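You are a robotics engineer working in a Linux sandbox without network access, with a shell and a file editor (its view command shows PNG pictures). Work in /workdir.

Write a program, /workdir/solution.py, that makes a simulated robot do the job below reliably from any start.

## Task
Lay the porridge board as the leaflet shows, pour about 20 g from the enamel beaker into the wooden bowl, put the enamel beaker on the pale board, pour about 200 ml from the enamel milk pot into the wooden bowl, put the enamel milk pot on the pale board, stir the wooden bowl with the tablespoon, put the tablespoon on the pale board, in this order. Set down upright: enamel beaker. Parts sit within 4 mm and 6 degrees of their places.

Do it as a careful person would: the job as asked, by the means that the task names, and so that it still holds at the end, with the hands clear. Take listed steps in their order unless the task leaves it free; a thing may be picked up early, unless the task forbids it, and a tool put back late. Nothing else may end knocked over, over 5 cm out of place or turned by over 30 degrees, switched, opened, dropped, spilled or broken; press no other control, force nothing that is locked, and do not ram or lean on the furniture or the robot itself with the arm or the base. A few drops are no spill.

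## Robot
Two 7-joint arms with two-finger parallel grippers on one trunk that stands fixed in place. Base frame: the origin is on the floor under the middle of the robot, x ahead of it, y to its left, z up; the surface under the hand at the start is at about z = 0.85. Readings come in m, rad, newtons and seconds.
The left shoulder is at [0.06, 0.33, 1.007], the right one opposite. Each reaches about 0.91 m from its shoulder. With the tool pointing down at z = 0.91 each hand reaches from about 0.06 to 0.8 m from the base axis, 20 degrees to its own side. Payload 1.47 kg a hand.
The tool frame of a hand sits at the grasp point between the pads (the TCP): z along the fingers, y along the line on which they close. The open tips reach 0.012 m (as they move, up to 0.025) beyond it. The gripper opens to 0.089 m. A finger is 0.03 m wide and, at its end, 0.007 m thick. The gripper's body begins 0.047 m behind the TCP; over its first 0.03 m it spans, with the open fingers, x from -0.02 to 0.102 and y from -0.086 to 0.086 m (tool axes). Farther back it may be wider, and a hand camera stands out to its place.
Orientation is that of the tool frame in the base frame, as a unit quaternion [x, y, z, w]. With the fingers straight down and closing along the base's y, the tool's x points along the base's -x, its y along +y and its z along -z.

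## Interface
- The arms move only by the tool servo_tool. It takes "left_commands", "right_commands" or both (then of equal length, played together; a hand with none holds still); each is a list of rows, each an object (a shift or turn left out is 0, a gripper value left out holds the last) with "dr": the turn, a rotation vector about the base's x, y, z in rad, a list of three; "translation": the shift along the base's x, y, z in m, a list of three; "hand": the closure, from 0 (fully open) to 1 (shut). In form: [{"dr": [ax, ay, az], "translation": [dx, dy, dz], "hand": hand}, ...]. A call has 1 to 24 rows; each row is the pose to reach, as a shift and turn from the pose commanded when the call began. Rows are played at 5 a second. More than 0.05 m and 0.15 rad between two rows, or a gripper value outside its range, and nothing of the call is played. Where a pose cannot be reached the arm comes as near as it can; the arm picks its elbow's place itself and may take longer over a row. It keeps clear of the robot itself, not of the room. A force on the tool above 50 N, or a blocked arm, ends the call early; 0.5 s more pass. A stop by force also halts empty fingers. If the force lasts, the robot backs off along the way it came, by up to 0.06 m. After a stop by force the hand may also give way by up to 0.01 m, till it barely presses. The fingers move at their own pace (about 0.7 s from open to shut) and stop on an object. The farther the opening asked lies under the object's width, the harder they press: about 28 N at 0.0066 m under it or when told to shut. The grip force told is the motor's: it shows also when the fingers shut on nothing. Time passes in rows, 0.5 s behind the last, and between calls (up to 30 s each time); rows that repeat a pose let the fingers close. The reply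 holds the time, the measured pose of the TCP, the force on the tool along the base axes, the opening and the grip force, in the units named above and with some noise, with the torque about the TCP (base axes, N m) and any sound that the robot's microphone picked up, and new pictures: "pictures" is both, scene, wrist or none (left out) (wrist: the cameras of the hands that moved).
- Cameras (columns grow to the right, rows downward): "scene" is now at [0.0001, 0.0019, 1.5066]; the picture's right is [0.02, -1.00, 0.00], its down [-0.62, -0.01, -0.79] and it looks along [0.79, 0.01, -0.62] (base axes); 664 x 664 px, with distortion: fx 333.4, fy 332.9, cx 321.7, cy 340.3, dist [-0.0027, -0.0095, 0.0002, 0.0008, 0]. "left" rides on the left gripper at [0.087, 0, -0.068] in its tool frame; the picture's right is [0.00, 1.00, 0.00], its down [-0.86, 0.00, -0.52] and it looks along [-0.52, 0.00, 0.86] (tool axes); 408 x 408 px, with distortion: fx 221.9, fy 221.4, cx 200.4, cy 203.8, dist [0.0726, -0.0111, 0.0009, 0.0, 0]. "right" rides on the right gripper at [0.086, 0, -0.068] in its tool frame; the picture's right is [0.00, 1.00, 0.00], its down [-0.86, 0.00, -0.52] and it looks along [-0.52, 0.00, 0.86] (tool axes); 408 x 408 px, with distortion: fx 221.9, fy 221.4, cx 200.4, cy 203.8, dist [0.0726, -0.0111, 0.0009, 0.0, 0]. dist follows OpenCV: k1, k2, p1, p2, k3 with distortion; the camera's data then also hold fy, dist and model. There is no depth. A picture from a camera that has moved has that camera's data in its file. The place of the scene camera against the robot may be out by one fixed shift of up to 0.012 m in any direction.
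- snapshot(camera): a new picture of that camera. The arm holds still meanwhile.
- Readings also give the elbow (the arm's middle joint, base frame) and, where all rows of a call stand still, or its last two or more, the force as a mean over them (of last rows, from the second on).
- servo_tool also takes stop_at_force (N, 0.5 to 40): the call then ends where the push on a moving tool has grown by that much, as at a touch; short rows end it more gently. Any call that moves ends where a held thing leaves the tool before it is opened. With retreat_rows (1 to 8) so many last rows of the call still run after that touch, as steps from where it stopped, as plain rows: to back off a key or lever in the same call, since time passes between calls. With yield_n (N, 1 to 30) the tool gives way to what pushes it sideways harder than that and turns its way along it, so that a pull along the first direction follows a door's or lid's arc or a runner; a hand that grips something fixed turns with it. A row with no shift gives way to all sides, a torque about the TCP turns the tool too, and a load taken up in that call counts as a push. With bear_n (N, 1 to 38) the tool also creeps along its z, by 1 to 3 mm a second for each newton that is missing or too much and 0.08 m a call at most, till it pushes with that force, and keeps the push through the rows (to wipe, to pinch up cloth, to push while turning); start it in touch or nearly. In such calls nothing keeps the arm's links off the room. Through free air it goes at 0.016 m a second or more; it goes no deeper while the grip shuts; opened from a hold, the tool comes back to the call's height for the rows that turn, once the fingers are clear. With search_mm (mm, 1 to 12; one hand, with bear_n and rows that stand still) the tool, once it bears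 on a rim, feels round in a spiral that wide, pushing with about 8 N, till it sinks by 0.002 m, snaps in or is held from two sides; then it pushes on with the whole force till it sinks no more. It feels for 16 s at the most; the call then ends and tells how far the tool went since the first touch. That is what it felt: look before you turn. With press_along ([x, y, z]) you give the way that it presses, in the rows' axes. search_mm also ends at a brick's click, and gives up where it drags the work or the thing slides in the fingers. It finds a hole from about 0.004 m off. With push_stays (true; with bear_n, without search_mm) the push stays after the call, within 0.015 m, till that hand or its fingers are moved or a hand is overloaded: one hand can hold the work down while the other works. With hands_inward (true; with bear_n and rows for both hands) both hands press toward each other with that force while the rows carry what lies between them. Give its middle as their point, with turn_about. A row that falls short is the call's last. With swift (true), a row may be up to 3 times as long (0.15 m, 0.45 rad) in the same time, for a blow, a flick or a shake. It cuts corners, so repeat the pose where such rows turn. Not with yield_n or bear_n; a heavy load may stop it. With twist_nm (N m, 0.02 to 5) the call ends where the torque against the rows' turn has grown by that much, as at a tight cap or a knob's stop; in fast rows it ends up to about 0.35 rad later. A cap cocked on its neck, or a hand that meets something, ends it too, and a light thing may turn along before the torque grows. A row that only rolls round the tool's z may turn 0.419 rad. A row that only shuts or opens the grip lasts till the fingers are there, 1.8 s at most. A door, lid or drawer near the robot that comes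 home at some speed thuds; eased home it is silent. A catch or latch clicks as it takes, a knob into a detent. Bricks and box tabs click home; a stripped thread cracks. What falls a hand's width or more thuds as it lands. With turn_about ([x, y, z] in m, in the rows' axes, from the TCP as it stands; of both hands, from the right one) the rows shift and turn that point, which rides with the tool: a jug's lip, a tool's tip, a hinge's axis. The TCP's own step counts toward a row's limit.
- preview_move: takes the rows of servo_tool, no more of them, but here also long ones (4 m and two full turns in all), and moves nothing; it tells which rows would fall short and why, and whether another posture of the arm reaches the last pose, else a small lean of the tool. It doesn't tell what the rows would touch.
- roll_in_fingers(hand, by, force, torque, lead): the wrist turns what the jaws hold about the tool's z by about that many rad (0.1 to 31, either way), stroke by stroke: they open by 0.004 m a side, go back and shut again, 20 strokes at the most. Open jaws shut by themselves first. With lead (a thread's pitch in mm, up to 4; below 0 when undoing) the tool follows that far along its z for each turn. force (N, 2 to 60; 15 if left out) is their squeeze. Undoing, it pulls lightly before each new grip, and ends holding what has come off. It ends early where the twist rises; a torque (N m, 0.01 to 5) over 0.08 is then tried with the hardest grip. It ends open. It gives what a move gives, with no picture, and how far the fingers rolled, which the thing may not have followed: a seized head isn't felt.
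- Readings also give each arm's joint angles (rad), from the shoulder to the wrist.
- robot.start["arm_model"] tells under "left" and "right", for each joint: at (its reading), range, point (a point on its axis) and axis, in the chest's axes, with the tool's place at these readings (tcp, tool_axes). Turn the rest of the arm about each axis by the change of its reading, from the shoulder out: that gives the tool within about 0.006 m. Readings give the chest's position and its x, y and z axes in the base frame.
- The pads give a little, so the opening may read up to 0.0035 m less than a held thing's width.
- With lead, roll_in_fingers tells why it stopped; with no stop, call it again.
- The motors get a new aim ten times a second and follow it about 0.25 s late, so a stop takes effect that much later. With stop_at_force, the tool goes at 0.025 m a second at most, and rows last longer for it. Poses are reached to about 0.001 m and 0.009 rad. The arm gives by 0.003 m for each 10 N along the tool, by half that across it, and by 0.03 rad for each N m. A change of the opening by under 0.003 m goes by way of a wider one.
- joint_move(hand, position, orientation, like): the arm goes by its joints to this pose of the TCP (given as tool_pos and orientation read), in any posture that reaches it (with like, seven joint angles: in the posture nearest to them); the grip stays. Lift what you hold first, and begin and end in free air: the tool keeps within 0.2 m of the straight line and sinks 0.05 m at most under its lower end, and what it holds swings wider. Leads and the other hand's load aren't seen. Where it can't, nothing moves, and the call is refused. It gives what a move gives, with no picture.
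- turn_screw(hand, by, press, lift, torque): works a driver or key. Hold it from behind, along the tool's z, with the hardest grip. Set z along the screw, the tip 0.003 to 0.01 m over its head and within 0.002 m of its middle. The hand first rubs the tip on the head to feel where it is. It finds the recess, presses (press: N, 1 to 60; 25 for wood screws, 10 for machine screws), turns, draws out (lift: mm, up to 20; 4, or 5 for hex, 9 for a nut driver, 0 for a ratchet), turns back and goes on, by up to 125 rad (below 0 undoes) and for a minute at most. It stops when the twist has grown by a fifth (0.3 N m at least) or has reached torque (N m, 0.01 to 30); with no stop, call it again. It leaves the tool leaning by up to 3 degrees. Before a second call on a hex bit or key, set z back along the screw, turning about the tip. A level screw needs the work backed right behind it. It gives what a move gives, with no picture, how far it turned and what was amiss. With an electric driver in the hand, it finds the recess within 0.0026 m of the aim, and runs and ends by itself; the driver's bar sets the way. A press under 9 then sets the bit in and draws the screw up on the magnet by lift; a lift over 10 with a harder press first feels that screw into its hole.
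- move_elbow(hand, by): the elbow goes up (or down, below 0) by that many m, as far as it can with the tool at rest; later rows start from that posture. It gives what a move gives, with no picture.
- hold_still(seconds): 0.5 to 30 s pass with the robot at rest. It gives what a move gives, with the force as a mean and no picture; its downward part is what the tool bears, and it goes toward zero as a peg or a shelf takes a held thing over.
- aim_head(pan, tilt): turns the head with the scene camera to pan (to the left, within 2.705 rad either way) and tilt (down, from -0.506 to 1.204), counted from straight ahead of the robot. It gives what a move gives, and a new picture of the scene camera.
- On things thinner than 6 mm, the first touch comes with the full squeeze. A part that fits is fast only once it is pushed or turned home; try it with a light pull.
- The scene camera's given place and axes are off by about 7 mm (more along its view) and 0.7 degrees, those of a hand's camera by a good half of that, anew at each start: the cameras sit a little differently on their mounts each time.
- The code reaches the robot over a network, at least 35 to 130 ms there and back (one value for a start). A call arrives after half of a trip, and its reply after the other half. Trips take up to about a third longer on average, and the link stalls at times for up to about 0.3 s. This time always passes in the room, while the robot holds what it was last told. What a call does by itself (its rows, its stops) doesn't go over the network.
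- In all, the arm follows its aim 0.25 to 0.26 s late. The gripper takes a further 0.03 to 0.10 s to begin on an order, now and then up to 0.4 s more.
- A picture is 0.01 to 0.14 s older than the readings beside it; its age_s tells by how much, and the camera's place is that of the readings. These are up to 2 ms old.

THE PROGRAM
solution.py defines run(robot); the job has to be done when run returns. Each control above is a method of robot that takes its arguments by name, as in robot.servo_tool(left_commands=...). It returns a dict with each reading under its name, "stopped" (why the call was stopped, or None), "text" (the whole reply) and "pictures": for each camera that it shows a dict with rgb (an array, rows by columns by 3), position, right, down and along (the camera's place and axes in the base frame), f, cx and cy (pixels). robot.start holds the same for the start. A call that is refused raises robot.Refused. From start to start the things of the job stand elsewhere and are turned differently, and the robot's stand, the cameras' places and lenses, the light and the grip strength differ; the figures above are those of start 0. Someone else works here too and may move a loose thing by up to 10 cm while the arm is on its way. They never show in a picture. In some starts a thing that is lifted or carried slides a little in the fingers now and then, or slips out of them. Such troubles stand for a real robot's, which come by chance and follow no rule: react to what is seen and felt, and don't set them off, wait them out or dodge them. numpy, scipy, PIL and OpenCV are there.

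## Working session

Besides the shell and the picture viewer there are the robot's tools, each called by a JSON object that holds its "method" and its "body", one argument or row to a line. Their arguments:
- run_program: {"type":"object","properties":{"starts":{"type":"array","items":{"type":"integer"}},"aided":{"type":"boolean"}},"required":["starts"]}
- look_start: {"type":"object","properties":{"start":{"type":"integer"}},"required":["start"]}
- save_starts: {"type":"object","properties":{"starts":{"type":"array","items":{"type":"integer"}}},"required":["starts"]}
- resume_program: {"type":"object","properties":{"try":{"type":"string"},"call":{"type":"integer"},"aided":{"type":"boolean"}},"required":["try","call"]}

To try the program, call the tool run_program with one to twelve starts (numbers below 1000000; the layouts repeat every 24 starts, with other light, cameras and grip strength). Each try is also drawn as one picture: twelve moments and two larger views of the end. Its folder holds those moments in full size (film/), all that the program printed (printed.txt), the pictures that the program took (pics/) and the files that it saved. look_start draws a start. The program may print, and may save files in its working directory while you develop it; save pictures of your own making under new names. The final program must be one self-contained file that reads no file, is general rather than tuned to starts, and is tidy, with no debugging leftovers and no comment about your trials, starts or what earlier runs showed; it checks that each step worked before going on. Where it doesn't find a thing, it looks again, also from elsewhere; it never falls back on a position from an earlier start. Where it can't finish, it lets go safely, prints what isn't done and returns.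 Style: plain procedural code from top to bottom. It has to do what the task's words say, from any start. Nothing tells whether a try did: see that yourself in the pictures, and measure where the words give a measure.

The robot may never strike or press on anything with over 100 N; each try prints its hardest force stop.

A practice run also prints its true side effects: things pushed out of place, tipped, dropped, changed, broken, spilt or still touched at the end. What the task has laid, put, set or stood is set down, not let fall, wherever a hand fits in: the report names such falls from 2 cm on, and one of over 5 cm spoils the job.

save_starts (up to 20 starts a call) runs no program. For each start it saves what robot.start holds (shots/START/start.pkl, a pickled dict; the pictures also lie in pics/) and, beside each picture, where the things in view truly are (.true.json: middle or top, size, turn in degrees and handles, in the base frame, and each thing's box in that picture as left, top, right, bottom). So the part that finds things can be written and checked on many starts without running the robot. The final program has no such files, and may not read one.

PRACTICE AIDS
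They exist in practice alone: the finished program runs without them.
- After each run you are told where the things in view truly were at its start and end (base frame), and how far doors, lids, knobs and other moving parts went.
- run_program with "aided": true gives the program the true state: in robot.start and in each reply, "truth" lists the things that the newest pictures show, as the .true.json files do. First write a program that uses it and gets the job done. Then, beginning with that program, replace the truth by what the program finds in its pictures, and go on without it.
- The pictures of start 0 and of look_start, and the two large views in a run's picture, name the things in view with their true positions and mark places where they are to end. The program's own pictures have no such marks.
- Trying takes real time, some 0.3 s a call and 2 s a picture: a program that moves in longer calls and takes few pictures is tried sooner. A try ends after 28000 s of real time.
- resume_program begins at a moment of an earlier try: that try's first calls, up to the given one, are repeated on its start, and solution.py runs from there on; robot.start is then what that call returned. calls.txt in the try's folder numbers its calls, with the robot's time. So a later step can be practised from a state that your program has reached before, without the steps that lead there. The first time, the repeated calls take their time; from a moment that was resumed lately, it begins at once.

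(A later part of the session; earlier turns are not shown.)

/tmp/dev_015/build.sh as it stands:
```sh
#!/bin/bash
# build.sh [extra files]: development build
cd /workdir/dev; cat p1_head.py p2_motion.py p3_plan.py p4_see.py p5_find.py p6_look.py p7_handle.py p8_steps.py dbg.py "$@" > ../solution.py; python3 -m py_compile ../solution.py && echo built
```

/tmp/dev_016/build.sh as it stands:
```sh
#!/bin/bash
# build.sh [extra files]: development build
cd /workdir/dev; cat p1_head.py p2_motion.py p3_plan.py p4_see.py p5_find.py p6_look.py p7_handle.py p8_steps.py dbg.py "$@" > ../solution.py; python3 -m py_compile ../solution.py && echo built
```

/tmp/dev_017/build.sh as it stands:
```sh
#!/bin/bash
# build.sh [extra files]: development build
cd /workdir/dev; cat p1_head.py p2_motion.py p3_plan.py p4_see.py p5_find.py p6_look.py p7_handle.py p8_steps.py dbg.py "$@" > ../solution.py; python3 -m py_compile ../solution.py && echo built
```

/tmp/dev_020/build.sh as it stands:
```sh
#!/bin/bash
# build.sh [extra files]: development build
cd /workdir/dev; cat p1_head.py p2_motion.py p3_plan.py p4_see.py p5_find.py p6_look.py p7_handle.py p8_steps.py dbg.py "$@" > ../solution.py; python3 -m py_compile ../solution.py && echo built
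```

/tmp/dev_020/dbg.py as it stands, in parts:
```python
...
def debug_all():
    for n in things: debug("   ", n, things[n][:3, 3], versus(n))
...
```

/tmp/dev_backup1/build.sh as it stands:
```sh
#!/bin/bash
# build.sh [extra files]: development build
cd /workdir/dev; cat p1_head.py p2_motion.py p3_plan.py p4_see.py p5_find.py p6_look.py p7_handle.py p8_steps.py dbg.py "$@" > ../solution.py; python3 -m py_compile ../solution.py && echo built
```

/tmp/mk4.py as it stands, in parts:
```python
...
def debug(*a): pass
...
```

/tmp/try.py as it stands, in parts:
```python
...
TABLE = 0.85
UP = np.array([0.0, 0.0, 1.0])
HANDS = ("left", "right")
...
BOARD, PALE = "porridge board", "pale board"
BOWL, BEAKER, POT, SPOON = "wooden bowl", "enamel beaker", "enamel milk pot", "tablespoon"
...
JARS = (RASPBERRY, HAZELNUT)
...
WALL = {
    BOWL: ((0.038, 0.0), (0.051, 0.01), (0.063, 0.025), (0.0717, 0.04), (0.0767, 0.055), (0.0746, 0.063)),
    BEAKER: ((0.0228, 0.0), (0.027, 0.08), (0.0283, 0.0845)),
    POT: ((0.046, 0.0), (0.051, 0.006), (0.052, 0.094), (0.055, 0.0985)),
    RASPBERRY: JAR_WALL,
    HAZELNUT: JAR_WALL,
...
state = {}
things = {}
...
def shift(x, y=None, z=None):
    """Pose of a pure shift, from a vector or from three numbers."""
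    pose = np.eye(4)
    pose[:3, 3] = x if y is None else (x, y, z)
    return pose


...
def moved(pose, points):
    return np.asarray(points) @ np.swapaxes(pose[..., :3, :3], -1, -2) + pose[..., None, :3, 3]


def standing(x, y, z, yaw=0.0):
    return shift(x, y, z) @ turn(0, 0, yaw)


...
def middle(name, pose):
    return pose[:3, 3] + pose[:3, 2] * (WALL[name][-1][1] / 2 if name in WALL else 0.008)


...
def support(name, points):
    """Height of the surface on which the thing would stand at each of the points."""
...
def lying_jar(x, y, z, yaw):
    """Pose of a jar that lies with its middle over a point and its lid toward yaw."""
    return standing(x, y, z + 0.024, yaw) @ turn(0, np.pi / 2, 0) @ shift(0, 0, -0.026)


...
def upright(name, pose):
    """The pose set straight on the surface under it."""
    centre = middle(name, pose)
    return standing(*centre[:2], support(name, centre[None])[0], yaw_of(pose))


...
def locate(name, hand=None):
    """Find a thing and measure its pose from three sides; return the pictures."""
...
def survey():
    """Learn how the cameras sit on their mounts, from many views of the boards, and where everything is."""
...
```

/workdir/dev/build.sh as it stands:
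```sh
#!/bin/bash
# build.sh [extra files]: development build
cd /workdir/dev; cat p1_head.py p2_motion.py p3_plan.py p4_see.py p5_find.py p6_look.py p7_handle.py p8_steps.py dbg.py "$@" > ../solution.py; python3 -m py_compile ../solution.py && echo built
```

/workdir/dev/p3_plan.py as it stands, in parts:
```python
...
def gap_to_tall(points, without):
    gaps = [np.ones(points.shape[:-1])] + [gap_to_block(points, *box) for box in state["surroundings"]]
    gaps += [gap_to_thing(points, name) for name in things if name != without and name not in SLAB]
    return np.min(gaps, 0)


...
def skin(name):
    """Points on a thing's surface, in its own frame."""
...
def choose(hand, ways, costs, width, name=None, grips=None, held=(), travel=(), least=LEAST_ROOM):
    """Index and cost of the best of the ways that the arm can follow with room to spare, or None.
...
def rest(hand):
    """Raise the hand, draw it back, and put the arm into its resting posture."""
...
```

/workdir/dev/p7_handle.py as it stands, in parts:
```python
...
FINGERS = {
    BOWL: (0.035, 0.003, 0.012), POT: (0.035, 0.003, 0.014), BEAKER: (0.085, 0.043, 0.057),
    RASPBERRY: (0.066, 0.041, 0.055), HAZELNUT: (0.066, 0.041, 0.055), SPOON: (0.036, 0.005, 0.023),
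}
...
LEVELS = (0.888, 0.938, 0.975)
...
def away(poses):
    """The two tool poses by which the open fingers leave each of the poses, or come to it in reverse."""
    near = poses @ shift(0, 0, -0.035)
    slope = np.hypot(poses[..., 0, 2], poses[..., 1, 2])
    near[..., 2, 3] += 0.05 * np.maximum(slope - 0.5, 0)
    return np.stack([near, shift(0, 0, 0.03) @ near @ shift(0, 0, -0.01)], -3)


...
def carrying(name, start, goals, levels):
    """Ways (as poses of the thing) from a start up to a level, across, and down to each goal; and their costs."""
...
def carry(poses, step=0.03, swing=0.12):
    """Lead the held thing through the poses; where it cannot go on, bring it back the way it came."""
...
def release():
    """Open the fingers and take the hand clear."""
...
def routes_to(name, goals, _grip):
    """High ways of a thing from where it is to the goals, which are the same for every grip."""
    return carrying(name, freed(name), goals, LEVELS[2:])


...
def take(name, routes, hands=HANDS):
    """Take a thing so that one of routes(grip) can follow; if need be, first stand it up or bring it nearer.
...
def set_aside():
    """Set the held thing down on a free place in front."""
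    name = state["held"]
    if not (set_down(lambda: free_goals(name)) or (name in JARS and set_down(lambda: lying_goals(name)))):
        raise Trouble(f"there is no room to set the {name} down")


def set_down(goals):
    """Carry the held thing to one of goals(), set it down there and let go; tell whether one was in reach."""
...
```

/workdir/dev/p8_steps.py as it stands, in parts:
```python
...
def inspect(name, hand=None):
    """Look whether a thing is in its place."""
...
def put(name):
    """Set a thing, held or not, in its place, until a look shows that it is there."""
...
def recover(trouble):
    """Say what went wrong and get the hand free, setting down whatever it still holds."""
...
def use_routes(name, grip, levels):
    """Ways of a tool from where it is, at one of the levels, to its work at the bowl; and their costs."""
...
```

```bash
cd /workdir && cat /tmp/t1.out | grep sim; cat > dev/x_awk.py <<'E'
def lay_at(name, poses, height):
    """Practice only: leave the thing at an awkward pose."""
    goals = np.array([shift(height * UP) @ p for p in poses]), np.arange(len(poses)) * 0.05
    take(name, lambda grip: routes_to(name, goals, grip))
    hand = state["hand"]
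    P, costs = carrying(name, things[name], goals, LEVELS)
    ways = P @ np.linalg.inv(state["grip"]); ways = np.concatenate([ways, away(ways[:, -1])], 1)
    best = choose(hand, ways, costs, FINGERS[name][0], name, state["grip"], range(3), travel=[1], least=0.0)
    if not best: debug("no awkward way"); set_aside(); return
    carry(P[best[0]]); release(); debug("LAID", name, middle(name, things[name]))
    things[name] = upright(name, things[name])
    rest(locate(name, hand)[0]["camera"])

def main(robot):
    global goals_of
    state.clear()
    state.update(robot=robot, reading=robot.start, arms=robot.start["arm_model"],
                 chest=shift(robot.start["chest position"]), errors={each: np.zeros(6) for each in (*HANDS, "scene")},
                 hand="left", held=None, placed=set(), heading=0.0, surroundings=[], failed=[])
    things.clear()
    rng = np.random.default_rng(int(robot.start["pictures"]["scene"]["rgb"].sum()))
    survey(); debug_all()
    kind = int(abs(things[BOARD][1, 3]) * 1e4) % 2
    try:
        debug("STEP", "bowl")
        plain, a = goals_of, rng.uniform(0, 6.28)
        goals_of = lambda name: (shift(0.003 * np.cos(a), 0.003 * np.sin(a), 0) @ plain(name)[0], plain(name)[1])
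        take(BOWL, lambda grip: routes_to(BOWL, goals_of(BOWL), grip)); set_down(lambda: goals_of(BOWL))
        goals_of = plain
        debug("INSPECT", inspect(BOWL, state["hand"]))
        if kind:
            debug("STEP", "spoon")
            poses = []
            for _ in range(300):
                u = rng.uniform(-1, 1, 2); u[rng.integers(2)] = rng.choice([-1, 1])
                p = moved(things[BOARD], [(0.14 * u[0], 0.095 * u[1], 0)])[0] + np.r_[rng.normal(0, 0.015, 2), 0]
                pose = standing(p[0], p[1], TABLE + 0.016, rng.uniform(-3.14, 3.14))
                if p[0] < 0.56 and gap_to_tall(moved(pose, skin(SPOON)), SPOON).min() > 0.015: poses.append(pose)
            try: lay_at(SPOON, poses[:25], 0.008)
            except Slipped as t: recover(t)
            take(SPOON, lambda grip: use_routes(SPOON, grip, LEVELS[2:]), ["left"]); debug("TAKEN"); set_aside()
        else:
            debug("STEP", "jar")
            name, poses = JARS[rng.integers(2)], []
            for _ in range(400):
                near = (BEAKER, POT, BOWL)[rng.integers(3)]; a = rng.uniform(0, 6.28); r = WALL[near][-1][0] + rng.uniform(0.03, 0.05)
                p = things[near][:3, 3] + (r * np.cos(a), r * np.sin(a), 0)
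                pose = lying_jar(p[0], p[1], support(name, p[None])[0], rng.uniform(-3.14, 3.14))
                if p[0] < 0.7 and gap_to_tall(moved(pose, skin(name)), name).min() > 0.004: poses.append(pose)
            try: lay_at(name, poses[:60], 0.018)
            except Slipped as t: recover(t)
            put(name); debug("PUT")
    except Trouble as t:
        print("TROUBLE", t)
E
dev/build.sh x_awk.py
```

```text
5 sim 421 cpu 35 | Gl0.4/31 Pl0.2/46 | Gr4.6/15 Pr2.4/26 Gl0.7/24 Pl0.7/24 | Gl1.1/18 Pl1.1/18 | | Gl3.1/14 | Pl1.5/43 (0,35) | Gl2.9/15 | Pl0.7/29 (100,5) | Gr3.9/29 Pr2.4/35 Gl4.6/12 | Pl4.1/4 (-60,-45)
8 sim 444 cpu 38 | Gl0.6/27 Pl0.2/25 | Gl1.4/27 Pl1.7/21 | Gl4.1/20 Pl1.6/28 Gr1.2/19 Pr1.3/17 | | Gl3.0/15 | Pl1.2/43 (0,35) | Gl2.8/15 | Pl0.6/29 (100,5) | Gr3.0/31 Pr1.9/45 Gl3.0/13 | Pl2.5/38 Gl3.1/16 Pl3.1/11 (-50,-45)
13 sim 395 cpu 35 | Gl0.6/40 Pl0.2/40 | Gl1.2/25 Pl0.6/29 | Gl1.3/13 Pl1.2/13 | | Gl2.0/22 | Pl1.4/36 (0,35) | Gl2.3/15 | Pl0.7/29 (100,5) | Gr5.3/48 Pr3.7/36 Gl4.0/13 | Pl3.2/10 (-50,-45)
21 sim 367 cpu 26 | Gl0.4/31 Pl0.1/47 | Gl0.9/22 Pl0.9/22 | Gl1.6/11 Pl1.8/11 | | Gl3.0/15 | Pl1.0/43 (0,35) | Gl1.8/15 | Pl1.2/29 (100,5) | Gl2.4/13 | Pl2.8/29 Gl3.6/16 Pl3.7/11 (-50,-45)
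built
```

{"method": "run_program", "body": {
  "starts": [96,100,102,104,107,108,109,110,114,115,117,119],
  "aided": true
}}

```text
start 96: the simulator could not run this start; take another

start 100: the simulator could not run this start; take another

start 102: the program did not end by itself; ended at 148 s after 88 calls; force stops 0; side effects: wooden bowl is still touched; picture: runs/021_start102/film.png
truly, at the start (base frame, m): porridge board middle [0.47, 0.067, 0.858], turned -90.0 degrees; wooden bowl middle [0.505, 0.307, 0.882], turned -96.0 degrees; raspberry jar middle [0.664, 0.276, 0.887], turned -71.0 degrees; hazelnut jar middle [0.785, 0.269, 0.887], turned 26.0 degrees; enamel beaker middle [0.662, 0.006, 0.893], turned -108.0 degrees; pale board top [0.729, 0.24, 0.861], turned -92.0 degrees; enamel milk pot middle [0.532, -0.175, 0.9], turned 89.0 degrees; tablespoon middle [0.502, -0.301, 0.859], turned -9.0 degrees
truly, at the end (base frame, m): porridge board middle [0.47, 0.067, 0.858], turned -90.0 degrees; wooden bowl middle [0.473, 0.106, 0.918], turned -96.0 degrees; raspberry jar middle [0.664, 0.276, 0.887], turned -71.0 degrees; hazelnut jar middle [0.785, 0.269, 0.887], turned 26.0 degrees; enamel beaker middle [0.662, 0.006, 0.893], turned -108.0 degrees; pale board top [0.729, 0.24, 0.861], turned -92.0 degrees; enamel milk pot middle [0.532, -0.175, 0.9], turned 89.0 degrees; tablespoon middle [0.502, -0.301, 0.859], turned -9.0 degrees; pale board middle [0.729, 0.24, 0.855], turned -92.0 degrees; strawberry middle [0.654, 0.549, 0.912], turned 106.0 degrees
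truly, parts that move: left hot plate heat dial turns from 210 (shut) to 0 (open) degrees: 210 at the start, 210 to 210 on the way, 210 at the end
72|145]    picture 14 left 35 look
[35 72|146]    rated wooden bowl 1 0.98 0.72 [0.5062 0.3059 0.8815] 0 0
[35 72|147] chose left None cost 0.21 room 0.075 arm 0.254 margin 0.38 jerk 0.11 reach 0.264 own 0.23 of 31
[37 74|149]    picture 15 left 37 look
[37 74|150] chose left None cost 1.33 room 0.073 arm 0.205 margin 0.15 jerk 0.20 reach 0.239 own 0.13 of 29
[39 78|153]    picture 16 left 39 look
[39 78|153]    rated wooden bowl 3 0.98 0.72 [0.5054 0.3063 0.8815] 0 0
[39 78|153] located wooden bowl | err mm [ 0.4 -0.7 -0.5] yaw -0/-96 tilt 0.0/0
[39 78|158] chose left wooden bowl cost 0.82 room 0.054 arm 0.182 margin 0.40 jerk 0.13 reach 0.492 own 0.12 of 85
[41 81|161]    picture 17 left 41 grasp
[41 81|162]    still there? wooden bowl 0.81 0.89 | err mm [ 0.4 -0.7 -0.5] yaw -0/-96 tilt 0.0/0
[41 81|163] chose left None cost 0.09 room 0.066 arm 0.256 margin 0.47 jerk 0.10 reach 0.263 own 0.18 of 38
[43 84|283]    picture 18 left 43 look
[43 84|283]    rated wooden bowl 1 0.98 0.72 [0.5059 0.3058 0.8815] 0 0
[43 84|289] chose left None cost 0.14 room 0.076 arm 0.263 margin 0.40 jerk 0.11 reach 0.264 own 0.19 of 32
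[45 94|292]    picture 19 left 45 look
[45 94|294] chose left None cost 1.61 room 0.078 arm 0.206 margin 0.15 jerk 0.14 reach 0.171 own 0.17 of 31
[47 96|297]    picture 20 left 47 look
[47 96|684]    rated wooden bowl 3 0.99 0.72 [0.5048 0.306  0.8815] 0 0
[47 96|684] located wooden bowl | err mm [-0.2 -1.  -0.5] yaw 0/-96 tilt 0.0/0
[47 96|686] chose left wooden bowl cost 1.03 room 0.054 arm 0.184 margin 0.20 jerk 0.13 reach 0.457 own 0.15 of 86
[47 96|687] chose left None cost 2.40 room 0.104 arm 0.200 margin 0.24 jerk 0.13 reach 0.250 own 0.14 of 36
[49 101|694] chose left wooden bowl cost 0.36 room 0.027 arm 0.181 margin 0.62 jerk 0.13 reach 0.401 own 0.20 of 88
[54 111|703] grasped wooden bowl 0.0076 [ 0.0001 -0.0009  0.0007] | err mm [-0.2 -1.  -0.5] yaw 0/-96 tilt 0.0/0
[55 111|704]    picture 21 left 55 note_looks
[57 113|708]    picture 22 left 57 check_hold
[57 113|708] hold wooden bowl best 0.0 0.0013 0.86 still 0.86
[57 113|708]    width 0.0076 | err mm [-1.  -0.8  0.9] yaw -0/-97 tilt 0.2/0
[58 113|961]    picture 23 scene 58 keep_track
[58 113|986] chose left wooden bowl cost 0.12 room 0.031 arm 0.179 margin 0.61 jerk 0.09 reach 0.352 own 0.26 of 33
[60 147|991]    picture 24 left 60 check_hold
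[60 147|991] hold wooden bowl best 0.0 0.0000 0.79 still 0.79
[60 147|991]    width 0.0076 | err mm [-0.4  0.4  1.1] yaw 0/-96 tilt 0.2/0

start 104: the simulator could not run this start; take another

start 107: the program did not end by itself; ended at 82 s after 69 calls; force stops 0; side effects: wooden bowl is still touched; picture: runs/021_start107/film.png
truly, at the start (base frame, m): porridge board middle [0.53, 0.05, 0.858], turned -90.0 degrees; wooden bowl middle [0.523, 0.294, 0.882], turned -82.0 degrees; raspberry jar middle [0.759, 0.267, 0.887], turned 33.0 degrees; hazelnut jar middle [0.675, 0.247, 0.887], turned -1.0 degrees; enamel beaker middle [0.661, -0.163, 0.893], turned -21.0 degrees; pale board top [0.72, 0.235, 0.861], turned -90.0 degrees; enamel milk pot middle [0.51, -0.203, 0.9], turned 173.0 degrees; tablespoon middle [0.476, -0.337, 0.859], turned 170.0 degrees
truly, at the end (base frame, m): porridge board middle [0.53, 0.05, 0.858], turned -90.0 degrees; wooden bowl middle [0.523, 0.295, 0.896], turned -82.0 degrees; raspberry jar middle [0.759, 0.267, 0.887], turned 33.0 degrees; hazelnut jar middle [0.675, 0.247, 0.887], turned -1.0 degrees; enamel beaker middle [0.661, -0.163, 0.893], turned -21.0 degrees; pale board top [0.72, 0.235, 0.861], turned -90.0 degrees; enamel milk pot middle [0.51, -0.203, 0.9], turned 173.0 degrees; tablespoon middle [0.476, -0.337, 0.859], turned 170.0 degrees; pale board middle [0.72, 0.235, 0.855], turned -90.0 degrees; cereal bowl middle [0.64, 0.58, 0.893], turned -90.0 degrees; wooden tray middle [0.725, 0.576, 0.881], turned 0.0 degrees; teaspoon middle [0.83, 0.52, 0.866], turned -6.0 degrees
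truly, parts that move: left hot plate heat dial turns from 210 (shut) to 0 (open) degrees: 210 at the start, 210 to 210 on the way, 210 at the end
   there? porridge board right 0.65 0.51
[32 45|112]     porridge board [0.5295 0.0505 0.85  ] | err mm [-0.5  0.5 -0. ] yaw -90/-90 tilt 0.0/0
[32 45|112]     pale board [0.7196 0.2363 0.85  ] | err mm [-0.4  1.3  0.5] yaw 90/-90 tilt 0.0/0
[32 45|112]     wooden bowl [0.5214 0.2942 0.85  ] | err mm [-1.6  0.2 -0.5] yaw -0/-82 tilt 0.0/0
[32 45|112]     enamel milk pot [ 0.529  -0.2053  0.85  ] | err mm [-0.8  0.8  0. ] yaw 171/173 tilt 0.0/0
[32 45|112]     raspberry jar [0.7586 0.268  0.861 ] | err mm [-0.4  1.   0. ] yaw -0/33 tilt 0.0/0
[32 45|112]     hazelnut jar [0.6748 0.2481 0.861 ] | err mm [-0.2  1.1  0. ] yaw 0/-1 tilt 0.0/0
[32 45|112]     enamel beaker [ 0.6613 -0.1629  0.85  ] | err mm [ 0.3  0.1 -0.5] yaw -0/-21 tilt 0.0/0
[32 45|112]     tablespoon [ 0.4761 -0.3364  0.85  ] | err mm [0.1 0.6 0.5] yaw 170/170 tilt 0.0/0
[32 45|112] STEP bowl
[33 45|122]    picture 13 scene 33 keep_track
[33 45|123]    there? raspberry jar scene 0.72 0.65
[33 45|129] chose left wooden bowl cost 0.43 room 0.030 arm 0.182 margin 0.64 jerk 0.14 reach 0.400 own 0.20 of 98
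[33 45|132] chose right wooden bowl cost 1.02 room 0.062 arm 0.180 margin 0.89 jerk 0.21 reach 0.607 own 0.17 of 70
[33 45|133] chose left None cost 0.11 room 0.097 arm 0.281 margin 0.49 jerk 0.10 reach 0.274 own 0.20 of 38
[35 67|136]    picture 14 left 35 look
[35 67|136]    rated wooden bowl 1 0.98 0.72 [0.5226 0.2936 0.8815] 0 0
[35 67|137] chose left None cost 0.15 room 0.068 arm 0.256 margin 0.42 jerk 0.12 reach 0.275 own 0.24 of 32
[37 69|140]    picture 15 left 37 look
[37 69|141] chose left None cost 1.26 room 0.069 arm 0.241 margin 0.31 jerk 0.18 reach 0.296 own 0.13 of 31
[39 72|144]    picture 16 left 39 look
[39 72|144]    rated wooden bowl 3 0.99 0.72 [0.5225 0.2942 0.8815] 0 0
[39 72|144] located wooden bowl | err mm [-0.5  0.2 -0.5] yaw 0/-82 tilt 0.0/0
[39 72|150] chose left wooden bowl cost 0.60 room 0.030 arm 0.182 margin 0.57 jerk 0.16 reach 0.400 own 0.13 of 95
[41 75|152]    picture 17 left 41 grasp
[41 75|153]    still there? wooden bowl 0.85 0.88 | err mm [-0.5  0.2 -0.5] yaw 0/-82 tilt 0.0/0
[45 80|156] grasped wooden bowl 0.0076 [-0.0004 -0.0008 -0.0004] | err mm [-0.5  0.2 -0.5] yaw 0/-82 tilt 0.0/0
[46 80|158]    picture 18 left 46 note_looks
[48 81|160]    picture 19 left 48 check_hold
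[48 81|161] hold wooden bowl best 0.0 0.0000 0.94 still 0.94
[48 81|161]    width 0.0076 | err mm [ 0.1 -0.8 -0.5] yaw 0/-82 tilt 0.0/0
[49 81|163]    picture 20 scene 49 keep_track

start 108: the program did not end by itself; ended at 166 s after 73 calls; force stops 0; side effects: wooden bowl is still touched; picture: runs/021_start108/film.png
truly, at the start (base frame, m): porridge board middle [0.505, 0.071, 0.858], turned -88.0 degrees; wooden bowl middle [0.53, 0.321, 0.882], turned 93.0 degrees; raspberry jar middle [0.728, 0.31, 0.887], turned -106.0 degrees; hazelnut jar middle [0.775, 0.134, 0.887], turned -32.0 degrees; enamel beaker middle [0.657, -0.1, 0.893], turned 102.0 degrees; pale board top [0.721, 0.243, 0.861], turned -88.0 degrees; enamel milk pot middle [0.453, -0.178, 0.9], turned -153.0 degrees; tablespoon middle [0.515, -0.341, 0.859], turned -17.0 degrees
truly, at the end (base frame, m): porridge board middle [0.505, 0.071, 0.858], turned -88.0 degrees; wooden bowl middle [0.504, 0.115, 0.918], turned 95.0 degrees; hazelnut jar middle [0.775, 0.134, 0.887], turned -32.0 degrees; enamel beaker middle [0.657, -0.1, 0.893], turned 102.0 degrees; enamel milk pot middle [0.453, -0.178, 0.9], turned -153.0 degrees; tablespoon middle [0.515, -0.341, 0.859], turned -17.0 degrees; pale board middle [0.721, 0.243, 0.855], turned -88.0 degrees; strawberry middle [0.64, 0.546, 0.891], turned 153.0 degrees
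truly, parts that move: left hot plate heat dial turns from 210 (shut) to 0 (open) degrees: 210 at the start, 210 to 210 on the way, 210 at the end
0.4701 -0.1694  0.85  ] | err mm [-0.7 -0.4 -0. ] yaw -153/-153 tilt 0.0/0
[32 48|260]     raspberry jar [0.7285 0.311  0.861 ] | err mm [0.5 1.  0. ] yaw 0/-106 tilt 0.0/0
[32 48|260]     hazelnut jar [0.7756 0.1335 0.861 ] | err mm [ 0.6 -0.5  0. ] yaw -0/-32 tilt 0.0/0
[32 48|260]     enamel beaker [ 0.6582 -0.1016  0.85  ] | err mm [ 1.2 -1.6 -0.5] yaw -0/102 tilt 0.0/0
[32 48|260]     tablespoon [ 0.5148 -0.3405  0.85  ] | err mm [-0.2  0.5  0.5] yaw -17/-17 tilt 0.0/0
[32 48|260] STEP bowl
[33 48|263]    picture 13 scene 33 keep_track
[33 48|673] chose left wooden bowl cost 0.44 room 0.043 arm 0.181 margin 0.79 jerk 0.14 reach 0.511 own 0.20 of 88
[33 48|675] chose right wooden bowl cost 1.74 room 0.043 arm 0.134 margin 0.83 jerk 0.23 reach 0.608 own 0.17 of 81
[33 48|676] chose left None cost 0.10 room 0.097 arm 0.281 margin 0.51 jerk 0.10 reach 0.280 own 0.20 of 37
[35 82|679]    picture 14 left 35 look
[35 82|679]    rated wooden bowl 1 0.95 0.72 [0.5285 0.3202 0.8815] 0 0
[35 82|684] chose left None cost 0.15 room 0.068 arm 0.255 margin 0.43 jerk 0.12 reach 0.278 own 0.24 of 32
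[37 115|951]    picture 15 left 37 look
[37 115|952] chose left None cost 1.26 room 0.071 arm 0.256 margin 0.42 jerk 0.17 reach 0.351 own 0.18 of 31
[39 119|955]    picture 16 left 39 look
[39 119|955]    rated wooden bowl 3 0.96 0.72 [0.5287 0.3201 0.8815] 0 0
[39 119|955] located wooden bowl | err mm [-1.3 -0.9 -0.5] yaw 0/93 tilt 0.0/0
[39 119|957] chose left wooden bowl cost 0.41 room 0.030 arm 0.183 margin 0.59 jerk 0.15 reach 0.367 own 0.18 of 83
[41 122|961]    picture 17 left 41 grasp
[41 122|961]    still there? wooden bowl 0.82 0.83 | err mm [-1.3 -0.9 -0.5] yaw 0/93 tilt 0.0/0
[45 160|1052] grasped wooden bowl 0.0073 [-0.0013  0.0012  0.0013] | err mm [-1.3 -0.9 -0.5] yaw 0/93 tilt 0.0/0
[46 160|1054]    picture 18 left 46 note_looks
[48 162|1056]    picture 19 left 48 check_hold
[48 162|1056] hold wooden bowl best 1.5 0.0000 0.90 still 0.90
[48 162|1056]    width 0.0073 | err mm [-1.  -0.7  0.8] yaw 0/93 tilt 0.2/0
[49 162|1058]    picture 20 scene 49 keep_track
[49 162|1060] chose left wooden bowl cost 0.15 room 0.040 arm 0.188 margin 0.60 jerk 0.11 reach 0.326 own 0.20 of 30
[51 166|1064]    picture 21 left 51 check_hold
[51 166|1064] hold wooden bowl best 0.0 0.0013 0.81 still 0.81
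[51 166|1064]    width 0.0073 | err mm [-1.2 -1.3  1.9] yaw 2/95 tilt 0.2/0
[52 166|1067]    picture 22 scene 52 keep_track
[52 166|1067]    there? porridge board scene 0.83 0.76

start 109: the program did not end by itself; ended at 250 s after 93 calls; force stops 0; side effects: wooden bowl is still touched; picture: runs/021_start109/film.png
truly, at the start (base frame, m): porridge board middle [0.467, 0.079, 0.858], turned 14.0 degrees; wooden bowl middle [0.491, 0.315, 0.882], turned -81.0 degrees; raspberry jar middle [0.791, 0.162, 0.887], turned 88.0 degrees; hazelnut jar middle [0.697, 0.058, 0.881], turned 30.0 degrees; enamel beaker middle [0.653, -0.139, 0.893], turned 39.0 degrees; pale board top [0.727, 0.243, 0.861], turned -88.0 degrees; enamel milk pot middle [0.503, -0.171, 0.9], turned 96.0 degrees; tablespoon middle [0.577, -0.3, 0.859], turned -179.0 degrees
truly, at the end (base frame, m): porridge board middle [0.467, 0.079, 0.858], turned 14.0 degrees; wooden bowl middle [0.429, 0.073, 0.889], turned -95.0 degrees; raspberry jar middle [0.791, 0.162, 0.887], turned 88.0 degrees; hazelnut jar middle [0.697, 0.058, 0.881], turned 30.0 degrees; enamel beaker middle [0.653, -0.139, 0.893], turned 39.0 degrees; pale board top [0.727, 0.243, 0.861], turned -88.0 degrees; enamel milk pot middle [0.503, -0.171, 0.9], turned 96.0 degrees; tablespoon middle [0.577, -0.3, 0.859], turned -179.0 degrees; pale board middle [0.727, 0.243, 0.855], turned -88.0 degrees
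truly, parts that move: left hot plate heat dial turns from 210 (shut) to 0 (open) degrees: 210 at the start, 210 to 210 on the way, 210 at the end
one cost 1.22 room 0.073 arm 0.203 margin 0.12 jerk 0.19 reach 0.231 own 0.14 of 27
[39 120|956]    picture 16 left 39 look
[39 120|956]    rated wooden bowl 3 0.98 0.72 [0.4921 0.3149 0.8815] 0 0
[39 120|956] located wooden bowl | err mm [ 1.1 -0.1 -0.5] yaw 0/-81 tilt 0.0/0
[39 120|958] chose left wooden bowl cost 0.62 room 0.050 arm 0.182 margin 0.37 jerk 0.15 reach 0.455 own 0.14 of 89
[41 125|1034]    picture 17 left 41 grasp
[41 125|1035]    still there? wooden bowl 0.78 0.88 | err mm [ 1.1 -0.1 -0.5] yaw 0/-81 tilt 0.0/0
[41 125|1049] chose left None cost 0.08 room 0.066 arm 0.254 margin 0.43 jerk 0.09 reach 0.254 own 0.18 of 38
[43 158|1053]    picture 18 left 43 look
[43 158|1053]    rated wooden bowl 1 0.98 0.72 [0.4925 0.315  0.8815] 0 0
[43 158|1053] chose left None cost 0.24 room 0.083 arm 0.260 margin 0.36 jerk 0.11 reach 0.256 own 0.19 of 32
[45 161|1056]    picture 19 left 45 look
[45 161|1056] chose left None cost 1.73 room 0.073 arm 0.167 margin 0.15 jerk 0.19 reach 0.231 own 0.11 of 29
[47 165|1060]    picture 20 left 47 look
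[47 165|1060]    rated wooden bowl 3 0.99 0.72 [0.4921 0.3151 0.8815] 0 0
[47 165|1060] located wooden bowl | err mm [ 1.1  0.1 -0.5] yaw 0/-81 tilt 0.0/0
[47 165|1065] chose left wooden bowl cost 1.22 room 0.050 arm 0.179 margin 0.37 jerk 0.14 reach 0.421 own 0.12 of 89
[47 165|1065] chose left None cost 3.01 room 0.104 arm 0.168 margin 0.42 jerk 0.11 reach 0.292 own 0.10 of 36
[49 173|1249] chose left wooden bowl cost 0.41 room 0.030 arm 0.181 margin 0.62 jerk 0.13 reach 0.394 own 0.20 of 89
[54 213|1259] grasped wooden bowl 0.0074 [-0.0005  0.0001 -0.0022] | err mm [ 1.1  0.1 -0.5] yaw 0/-81 tilt 0.0/0
[55 213|1261]    picture 21 left 55 note_looks
[57 214|1265]    picture 22 left 57 check_hold
[57 214|1265] hold wooden bowl best 0.0 0.0000 0.93 still 0.93
[57 214|1265]    width 0.0074 | err mm [-0.3 -1.6 -2. ] yaw -0/-80 tilt 0.1/0
[58 214|1267]    picture 23 scene 58 keep_track
[58 214|1269] chose left wooden bowl cost 0.18 room 0.036 arm 0.186 margin 0.62 jerk 0.08 reach 0.345 own 0.26 of 30
[60 219|1273]    picture 24 left 60 check_hold
[60 219|1273] hold wooden bowl best 0.0 0.0013 0.75 still 0.75
[60 219|1273]    width 0.0074 | err mm [ 0.  -1.  -1.8] yaw -15/-95 tilt 0.1/0
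[61 219|1275]    picture 25 scene 61 keep_track
[63 221|1279]    picture 26 left 63 check_hold
[63 221|1279] hold wooden bowl best 0.0 0.0013 0.74 still 0.74
[63 221|1279]    width 0.0074 | err mm [-0.2 -1.5 -2. ] yaw -15/-95 tilt 0.1/0

start 110: the program did not end by itself; ended at 458 s after 232 calls; force stops 0; side effects: berry jar is still touched; picture: runs/021_start110/film.png
truly, at the start (base frame, m): porridge board middle [0.524, 0.086, 0.858], turned -89.0 degrees; wooden bowl middle [0.497, 0.367, 0.882], turned -83.0 degrees; raspberry jar middle [0.679, 0.142, 0.887], turned -178.0 degrees; hazelnut jar middle [0.782, 0.209, 0.887], turned -116.0 degrees; enamel beaker middle [0.649, -0.214, 0.893], turned 133.0 degrees; pale board top [0.724, 0.292, 0.861], turned -88.0 degrees; enamel milk pot middle [0.509, -0.17, 0.9], turned 74.0 degrees; tablespoon middle [0.588, -0.325, 0.859], turned 6.0 degrees
truly, at the end (base frame, m): porridge board middle [0.524, 0.086, 0.858], turned -89.0 degrees; wooden bowl middle [0.524, 0.128, 0.889], turned -76.0 degrees; raspberry jar middle [0.564, -0.003, 1.0], turned 61.0 degrees; hazelnut jar middle [0.782, 0.209, 0.887], turned -116.0 degrees; enamel beaker middle [0.649, -0.214, 0.893], turned 133.0 degrees; pale board top [0.724, 0.292, 0.861], turned -88.0 degrees; enamel milk pot middle [0.51, -0.17, 0.9], turned 74.0 degrees; tablespoon middle [0.588, -0.325, 0.859], turned 6.0 degrees; porridge leaflet middle [0.84, -0.09, 0.983], turned -90.0 degrees; pale board middle [0.724, 0.292, 0.855], turned -88.0 degrees; cereal tin lid middle [0.945, 0.2, 0.989], turned -84.0 degrees; cereal tin middle [0.945, 0.2, 0.92], turned -84.0 degrees
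truly, parts that move: left hot plate heat dial turns from 210 (shut) to 0 (open) degrees: 210 at the start, 210 to 210 on the way, 210 at the end; right hot plate heat dial turns from 210 (shut) to 0 (open) degrees: 210 at the start, 210 to 210 on the way, 210 at the end; kitchen scale tare button slides from 0 (shut) to 2 (open) mm: -0 at the start, -0 to -0 on the way, -0 at the end
6 411|1517] chose right None cost 2.52 room 0.099 arm 0.188 margin 0.18 jerk 0.14 reach 0.241 own 0.28 of 36
[149 415|1521]    picture 49 scene 149 keep_track
[149 415|1521]    there? porridge board scene 0.86 0.84
[149 415|1523] chose left raspberry jar cost 3.42 room 0.010 arm 0.133 margin 0.79 jerk 0.17 reach 0.575 own 0.10 of 59
[149 415|1524] chose right raspberry jar cost 2.33 room 0.010 arm 0.142 margin 0.44 jerk 0.16 reach 0.567 own 0.19 of 56
[149 415|1524] chose right None cost 1.46 room 0.110 arm 0.244 margin 0.29 jerk 0.10 reach 0.211 own 0.20 of 23
[151 420|1527]    picture 50 right 151 look
[151 420|1527]    rated raspberry jar 1 0.83 0.72 [ 0.4241 -0.1897  0.876 ] -1 0
[151 420|1527]    wall raspberry jar 0 0.0
[151 420|1527] chose right None cost 1.44 room 0.083 arm 0.198 margin 0.14 jerk 0.14 reach 0.198 own 0.26 of 13
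[153 423|1530]    picture 51 right 153 look
[153 423|1531] chose right None cost 3.21 room 0.080 arm 0.156 margin 0.12 jerk 0.02 reach 0.158 own 0.38 of 5
[155 425|1533]    picture 52 right 155 look
[155 425|1533]    rated raspberry jar 3 0.84 0.72 [ 0.4242 -0.1897  0.876 ] -1 0
[155 425|1533] located raspberry jar | err mm [ 0.2  1.3 -0. ] yaw -1/104 tilt 0.0/0
[155 425|1534] chose right raspberry jar cost 4.13 room 0.007 arm 0.149 margin 0.18 jerk 0.13 reach 0.588 own 0.31 of 4
[155 425|1535] chose right None cost 2.64 room 0.101 arm 0.175 margin 0.14 jerk 0.14 reach 0.242 own 0.36 of 36
[157 431|1538] chose right raspberry jar cost 2.33 room 0.010 arm 0.142 margin 0.44 jerk 0.16 reach 0.567 own 0.18 of 57
[159 434|1541]    picture 53 right 159 grasp
[159 434|1541]    still there? raspberry jar 0.85 0.85 | err mm [ 0.2  1.3 -0. ] yaw -1/104 tilt 0.0/0
[163 440|1546] grasped raspberry jar 0.0481 [ 0.0018 -0.0001 -0.    ] | err mm [ 0.2  1.3 -0. ] yaw -1/104 tilt 0.0/0
[164 440|1547]    picture 54 right 164 note_looks
[166 442|1550]    picture 55 right 166 check_hold
[166 442|1550] hold raspberry jar best 1.5 0.0000 0.91 still 0.91
[166 442|1550]    width 0.0481 | err mm [ 0.7  0.2 -0. ] yaw -1/104 tilt 0.0/0
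[167 442|1552]    picture 56 scene 167 keep_track
[167 442|1553]    there? porridge board scene 0.85 0.84
[167 442|1554] chose right raspberry jar cost 2.30 room 0.013 arm 0.143 margin 0.48 jerk 0.17 reach 0.567 own 0.19 of 14
[169 446|1558]    picture 57 right 169 check_hold
[169 446|1569] hold raspberry jar best -1.5 0.0000 0.74 still 0.74
[169 446|1569]    width 0.0481 | err mm [ 0.7 -2.   1. ] yaw -44/61 tilt 0.2/0

start 114: the simulator could not run this start; take another

start 115: the simulator could not run this start; take another

start 117: the program did not end by itself; ended at 321 s after 122 calls; force stops 0; side effects: none; picture: runs/021_start117/film.png
truly, at the start (base frame, m): porridge board middle [0.53, 0.15, 0.858], turned -90.0 degrees; wooden bowl middle [0.469, 0.394, 0.882], turned -92.0 degrees; raspberry jar middle [0.697, 0.446, 0.887], turned -40.0 degrees; hazelnut jar middle [0.686, 0.102, 0.876], turned -58.0 degrees; enamel beaker middle [0.694, -0.073, 0.893], turned 101.0 degrees; pale board top [0.72, 0.335, 0.861], turned -90.0 degrees; enamel milk pot middle [0.52, -0.065, 0.9], turned 90.0 degrees; tablespoon middle [0.572, -0.205, 0.859], turned -13.0 degrees; trivet middle [0.605, -0.425, 0.859], turned -86.0 degrees
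truly, at the end (base frame, m): porridge board middle [0.53, 0.15, 0.858], turned -90.0 degrees; wooden bowl middle [0.53, 0.191, 0.889], turned -94.0 degrees; raspberry jar middle [0.697, 0.446, 0.887], turned -40.0 degrees; hazelnut jar middle [0.686, 0.102, 0.876], turned -58.0 degrees; enamel beaker middle [0.694, -0.073, 0.893], turned 101.0 degrees; pale board top [0.72, 0.335, 0.861], turned -90.0 degrees; enamel milk pot middle [0.52, -0.065, 0.9], turned 90.0 degrees; tablespoon middle [0.572, -0.205, 0.859], turned -13.0 degrees; strawberry middle [0.64, 0.646, 0.891], turned 153.0 degrees; cereal bowl middle [0.64, 0.68, 0.893], turned -90.0 degrees; pale board middle [0.72, 0.335, 0.855], turned -90.0 degrees; wooden tray middle [0.725, 0.676, 0.881], turned 0.0 degrees; teaspoon middle [0.83, 0.62, 0.866], turned -6.0 degrees; ramekin middle [0.83, 0.725, 0.882], turned -90.0 degrees; cereal tin lid middle [0.945, 0.25, 0.989], turned -84.0 degrees; cereal tin middle [0.945, 0.25, 0.92], turned -84.0 degrees
truly, parts that move: left hot plate heat dial turns from 210 (shut) to 0 (open) degrees: 210 at the start, 210 to 210 on the way, 210 at the end; kitchen scale tare button slides from 0 (shut) to 2 (open) mm: -0 at the start, -0 to -0 on the way, -0 at the end; right hot plate heat dial turns from 210 (shut) to 0 (open) degrees: 210 at the start, 210 to 210 on the way, 210 at the end
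d wooden bowl 3 0.98 0.72 [0.5311 0.1874 0.8885] 0 0
[65 278|1352] located wooden bowl | err mm [-1.9 -1.6 -0.5] yaw -0/-94 tilt 0.0/0
[65 278|1352] bowl off [ 0.0019 -0.002 ] | err mm [-1.9 -1.6 -0.5] yaw -0/-94 tilt 0.0/0 | err mm [-0.8 -0.5  0. ] yaw -90/-90 tilt 0.0/0
[65 278|1352] chose left None cost 1.82 room 0.115 arm 0.284 margin 0.73 jerk 0.04 reach 0.362 own 0.14 of 36
[67 282|1355] chose left wooden bowl cost 0.20 room 0.087 arm 0.181 margin 0.92 jerk 0.07 reach 0.451 own 0.20 of 84
[69 286|1358]    picture 27 left 69 grasp
[69 286|1358]    still there? wooden bowl 0.87 0.87 | err mm [-1.9 -1.6 -0.5] yaw -0/-94 tilt 0.0/0
[73 294|1364] grasped wooden bowl 0.007 [ 0.0008  0.0002 -0.0004] | err mm [-1.9 -1.6 -0.5] yaw -0/-94 tilt 0.0/0
[76 299|1368] chose left None cost 0.10 room 0.086 arm 0.278 margin 0.58 jerk 0.10 reach 0.299 own 0.25 of 40
[78 301|1370]    picture 28 left 78 look
[78 301|1370]    rated wooden bowl 1 0.98 0.72 [0.5292 0.1891 0.8885] 0 0
[78 301|1371] chose left None cost 0.15 room 0.083 arm 0.268 margin 0.51 jerk 0.12 reach 0.296 own 0.25 of 35
[80 304|1374]    picture 29 left 80 look
[80 304|1374] chose left None cost 0.77 room 0.077 arm 0.249 margin 0.41 jerk 0.19 reach 0.319 own 0.15 of 34
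[82 308|1377]    picture 30 left 82 look
[82 308|1377]    rated wooden bowl 3 0.98 0.72 [0.5292 0.1896 0.8885] 0 0
[82 308|1377] located wooden bowl | err mm [-0.8 -1.4 -0.5] yaw -0/-94 tilt 0.0/0
[82 308|1377] bowl off [-0.0001  0.0001] | err mm [-0.8 -1.4 -0.5] yaw -0/-94 tilt 0.0/0 | err mm [-0.7 -0.6  0. ] yaw -90/-90 tilt 0.0/0
[82 308|1377] in place? wooden bowl True [-0.0401 -0.0001  0.007 ] | err mm [-0.8 -1.4 -0.5] yaw -0/-94 tilt 0.0/0 | err mm [-0.7 -0.6  0. ] yaw -90/-90 tilt 0.0/0
[82 308|1377] INSPECT True
[82 308|1377] STEP jar
[82 308|1378] chose left None cost 1.82 room 0.115 arm 0.286 margin 0.71 jerk 0.03 reach 0.359 own 0.15 of 36
[85 312|1382]    picture 31 scene 85 keep_track
[85 312|1382]    there? porridge board scene 0.88 0.83
[85 312|1383] chose left raspberry jar cost 4.21 room 0.008 arm 0.101 margin 0.78 jerk 0.36 reach 0.476 own 0.20 of 7
[85 312|1384] chose left None cost 0.34 room 0.072 arm 0.171 margin 0.50 jerk 0.34 reach 0.288 own 0.20 of 35
[87 317|1386]    picture 32 left 87 look
[87 317|1386]    rated raspberry jar 1 0.98 0.72 [0.6959 0.4458 0.887 ] 0 0
[87 317|1387] chose left None cost 1.63 room 0.032 arm 0.124 margin 0.54 jerk 0.60 reach 0.395 own 0.36 of 13
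[89 320|1390]    picture 33 left 89 look

start 119: the program did not end by itself; ended at 100 s after 75 calls; force stops 0; side effects: wooden bowl is still touched; picture: runs/021_start119/film.png
truly, at the start (base frame, m): porridge board middle [0.53, -0.05, 0.858], turned -90.0 degrees; wooden bowl middle [0.479, 0.206, 0.882], turned -4.0 degrees; raspberry jar middle [0.689, 0.247, 0.887], turned 57.0 degrees; hazelnut jar middle [0.754, 0.136, 0.887], turned -10.0 degrees; enamel beaker middle [0.653, -0.285, 0.893], turned 159.0 degrees; pale board top [0.727, 0.139, 0.861], turned -92.0 degrees; enamel milk pot middle [0.52, -0.265, 0.9], turned 90.0 degrees; tablespoon middle [0.564, -0.413, 0.859], turned 165.0 degrees
truly, at the end (base frame, m): porridge board middle [0.53, -0.05, 0.858], turned -90.0 degrees; wooden bowl middle [0.527, -0.01, 0.907], turned -4.0 degrees; raspberry jar middle [0.689, 0.247, 0.887], turned 57.0 degrees; hazelnut jar middle [0.754, 0.136, 0.887], turned -10.0 degrees; enamel beaker middle [0.653, -0.285, 0.893], turned 159.0 degrees; enamel milk pot middle [0.52, -0.265, 0.9], turned 90.0 degrees; tablespoon middle [0.564, -0.413, 0.859], turned 165.0 degrees; pale board middle [0.727, 0.139, 0.855], turned -92.0 degrees; porridge leaflet middle [0.83, -0.246, 0.983], turned -91.0 degrees
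truly, parts that move: left hot plate heat dial turns from 210 (shut) to 0 (open) degrees: 210 at the start, 210 to 210 on the way, 210 at the end
11 reach 0.257 own 0.26 of 30
[37 73|159]    picture 15 left 37 look
[37 73|160] chose left None cost 1.05 room 0.074 arm 0.182 margin 0.14 jerk 0.19 reach 0.232 own 0.14 of 30
[39 76|284]    picture 16 left 39 look
[39 76|285]    rated wooden bowl 3 0.99 0.72 [0.4789 0.2058 0.8815] 0 0
[39 76|285] located wooden bowl | err mm [-0.1 -0.2 -0.5] yaw 0/-4 tilt 0.0/0
[39 76|291] chose left wooden bowl cost 0.51 room 0.046 arm 0.181 margin 0.39 jerk 0.17 reach 0.599 own 0.14 of 92
[41 84|294]    picture 17 left 41 grasp
[41 84|295]    still there? wooden bowl 0.86 0.91 | err mm [-0.1 -0.2 -0.5] yaw 0/-4 tilt 0.0/0
[45 90|688] grasped wooden bowl 0.007 [-0.0004  0.0002  0.0002] | err mm [-0.1 -0.2 -0.5] yaw 0/-4 tilt 0.0/0
[46 90|689]    picture 18 left 46 note_looks
[48 92|693]    picture 19 left 48 check_hold
[48 92|693] hold wooden bowl best 0.0 0.0000 0.89 still 0.89
[48 92|693]    width 0.0070 | err mm [0.5 0.2 0.7] yaw -0/-4 tilt 0.5/1
[49 92|695]    picture 20 scene 49 keep_track
[49 92|695]    there? porridge board scene 0.91 0.87
[49 92|696] chose left wooden bowl cost 0.20 room 0.046 arm 0.187 margin 0.88 jerk 0.08 reach 0.585 own 0.18 of 21
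[51 97|701]    picture 21 left 51 check_hold
[51 97|701] hold wooden bowl best 0.0 0.0013 0.82 still 0.82
[51 97|701]    width 0.0070 | err mm [-0.1  0.2  0.9] yaw 0/-3 tilt 0.2/0
[52 97|704]    picture 22 scene 52 keep_track
[52 97|704]    there? raspberry jar scene 0.44 1.00
[52 97|704]    lying [0.7266 0.276  0.8839] 0.4 [0.7264 0.2757 0.885 ] 0.38
[52 97|704]    rated raspberry jar 1 0.64 0.72 [0.7264 0.2757 0.885 ] -122 90
[52 97|704]    lying [0.7243 0.276  0.8859] 0.41 [0.726  0.2759 0.885 ] 0.37
[52 97|704]    rated raspberry jar 1 0.64 0.72 [0.726  0.2759 0.885 ] -122 90
[52 97|704]    lying [0.7302 0.2603 0.8869] 0.45 [0.7335 0.2612 0.885 ] 0.45
[52 97|704]    rated raspberry jar 1 0.54 0.72 [0.7335 0.2612 0.885 ] 178 90
[52 97|704] moved: raspberry jar None | err mm [ 0.3  0.9 -0. ] yaw -0/57 tilt 0.0/0
[52 97|704]    there? hazelnut jar scene 0.34 0.98
[52 97|705]    lying [0.8584 0.0062 0.8715] 0.55 [0.8508 0.0059 0.874 ] 0.58
[52 97|705]    rated hazelnut jar 1 0.47 0.72 [0.8508 0.0059 0.874 ] 27 90
[52 97|705]    rated hazelnut jar 1 0.49 0.72 [0.8947 0.0241 0.876 ] 2 0
[52 97|705]    lying [0.8875 0.0242 0.8728] 0.28 [0.8914 0.0245 0.874 ] 0.36
[52 97|705]    rated hazelnut jar 1 0.41 0.72 [0.8914 0.0245 0.874 ] 167 90
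[52 97|705] moved: hazelnut jar None | err mm [1.  0.6 0. ] yaw 0/-10 tilt 0.0/0
```

```bash
cd /workdir; free -m; df -h /workdir /tmp | cat; dmesg 2>/dev/null | tail -5; cat /sys/fs/cgroup/memory.events 2>/dev/null; cat /sys/fs/cgroup/memory.max /sys/fs/cgroup/memory.peak 2>/dev/null; ps aux --sort=-rss | head -8 | cut -c1-200; ls -la runs/021_start110 runs/021_start102 | head -40; tail -3 runs/021_start110/printed.txt
```

```text
               total        used        free      shared  buff/cache   available
Mem:            3984         272        3791          13          88        3711
Swap:              0           0           0
Filesystem      Size  Used Avail Use% Mounted on
/dev/vda        252G  3.3G   78G   4% /
/dev/vda        252G  3.3G   78G   4% /
USER       PID %CPU %MEM    VSZ   RSS TTY      STAT START   TIME COMMAND
root         1  0.6  0.3  66772 14320 ?        S<Ll 12:44   0:55 /process_api --firecracker-init --addr 0.0.0.0:2024 --max-ws-buffer-size 32768 --block-local-connections --log-vsock-port 5002 --contro
agent    12416  0.0  0.1   7112  4212 ?        R    15:12   0:00 ps aux --sort=-rss
agent    12418  0.0  0.0   7696  3360 ?        S    15:12   0:00 cut -c1-200
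agent    12417  0.0  0.0   7696  3220 ?        S    15:12   0:00 head -8
agent     1301  0.0  0.0   5900  3124 ?        Ss   12:45   0:00 bash /dev/fd/3
agent    12405  0.0  0.0   5900  3116 ?        S    15:12   0:00 bash /dev/fd/3
runs/021_start102:
total 1188
drwxr-xr-x  4 agent agent    4096 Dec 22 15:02 .
drwxr-xr-x 94 agent agent    4096 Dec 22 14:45 ..
-rw-r--r--  1 agent agent    1849 Jan  1  1970 calls.txt
drwxr-xr-x  2 agent agent    4096 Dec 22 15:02 film
-rw-r--r--  1 agent agent 1073261 Jan  1  1970 film.png
drwxr-xr-x  2 agent agent    4096 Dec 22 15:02 pics
-rw-r--r--  1 agent agent    8292 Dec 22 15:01 printed.txt
-rw-r--r--  1 agent agent  104329 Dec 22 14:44 solution.py

runs/021_start110:
total 1240
drwxr-xr-x  4 agent agent    4096 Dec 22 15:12 .
drwxr-xr-x 94 agent agent    4096 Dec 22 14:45 ..
-rw-r--r--  1 agent agent    5175 Jan  1  1970 calls.txt
drwxr-xr-x  2 agent agent    4096 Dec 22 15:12 film
-rw-r--r--  1 agent agent 1110021 Jan  1  1970 film.png
drwxr-xr-x  2 agent agent    4096 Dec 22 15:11 pics
-rw-r--r--  1 agent agent   18575 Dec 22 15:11 printed.txt
-rw-r--r--  1 agent agent  104329 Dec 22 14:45 solution.py
[169 446|1558]    picture 57 right 169 check_hold
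[169 446|1569] hold raspberry jar best -1.5 0.0000 0.74 still 0.74
[169 446|1569]    width 0.0481 | err mm [ 0.7 -2.   1. ] yaw -44/61 tilt 0.2/0
```

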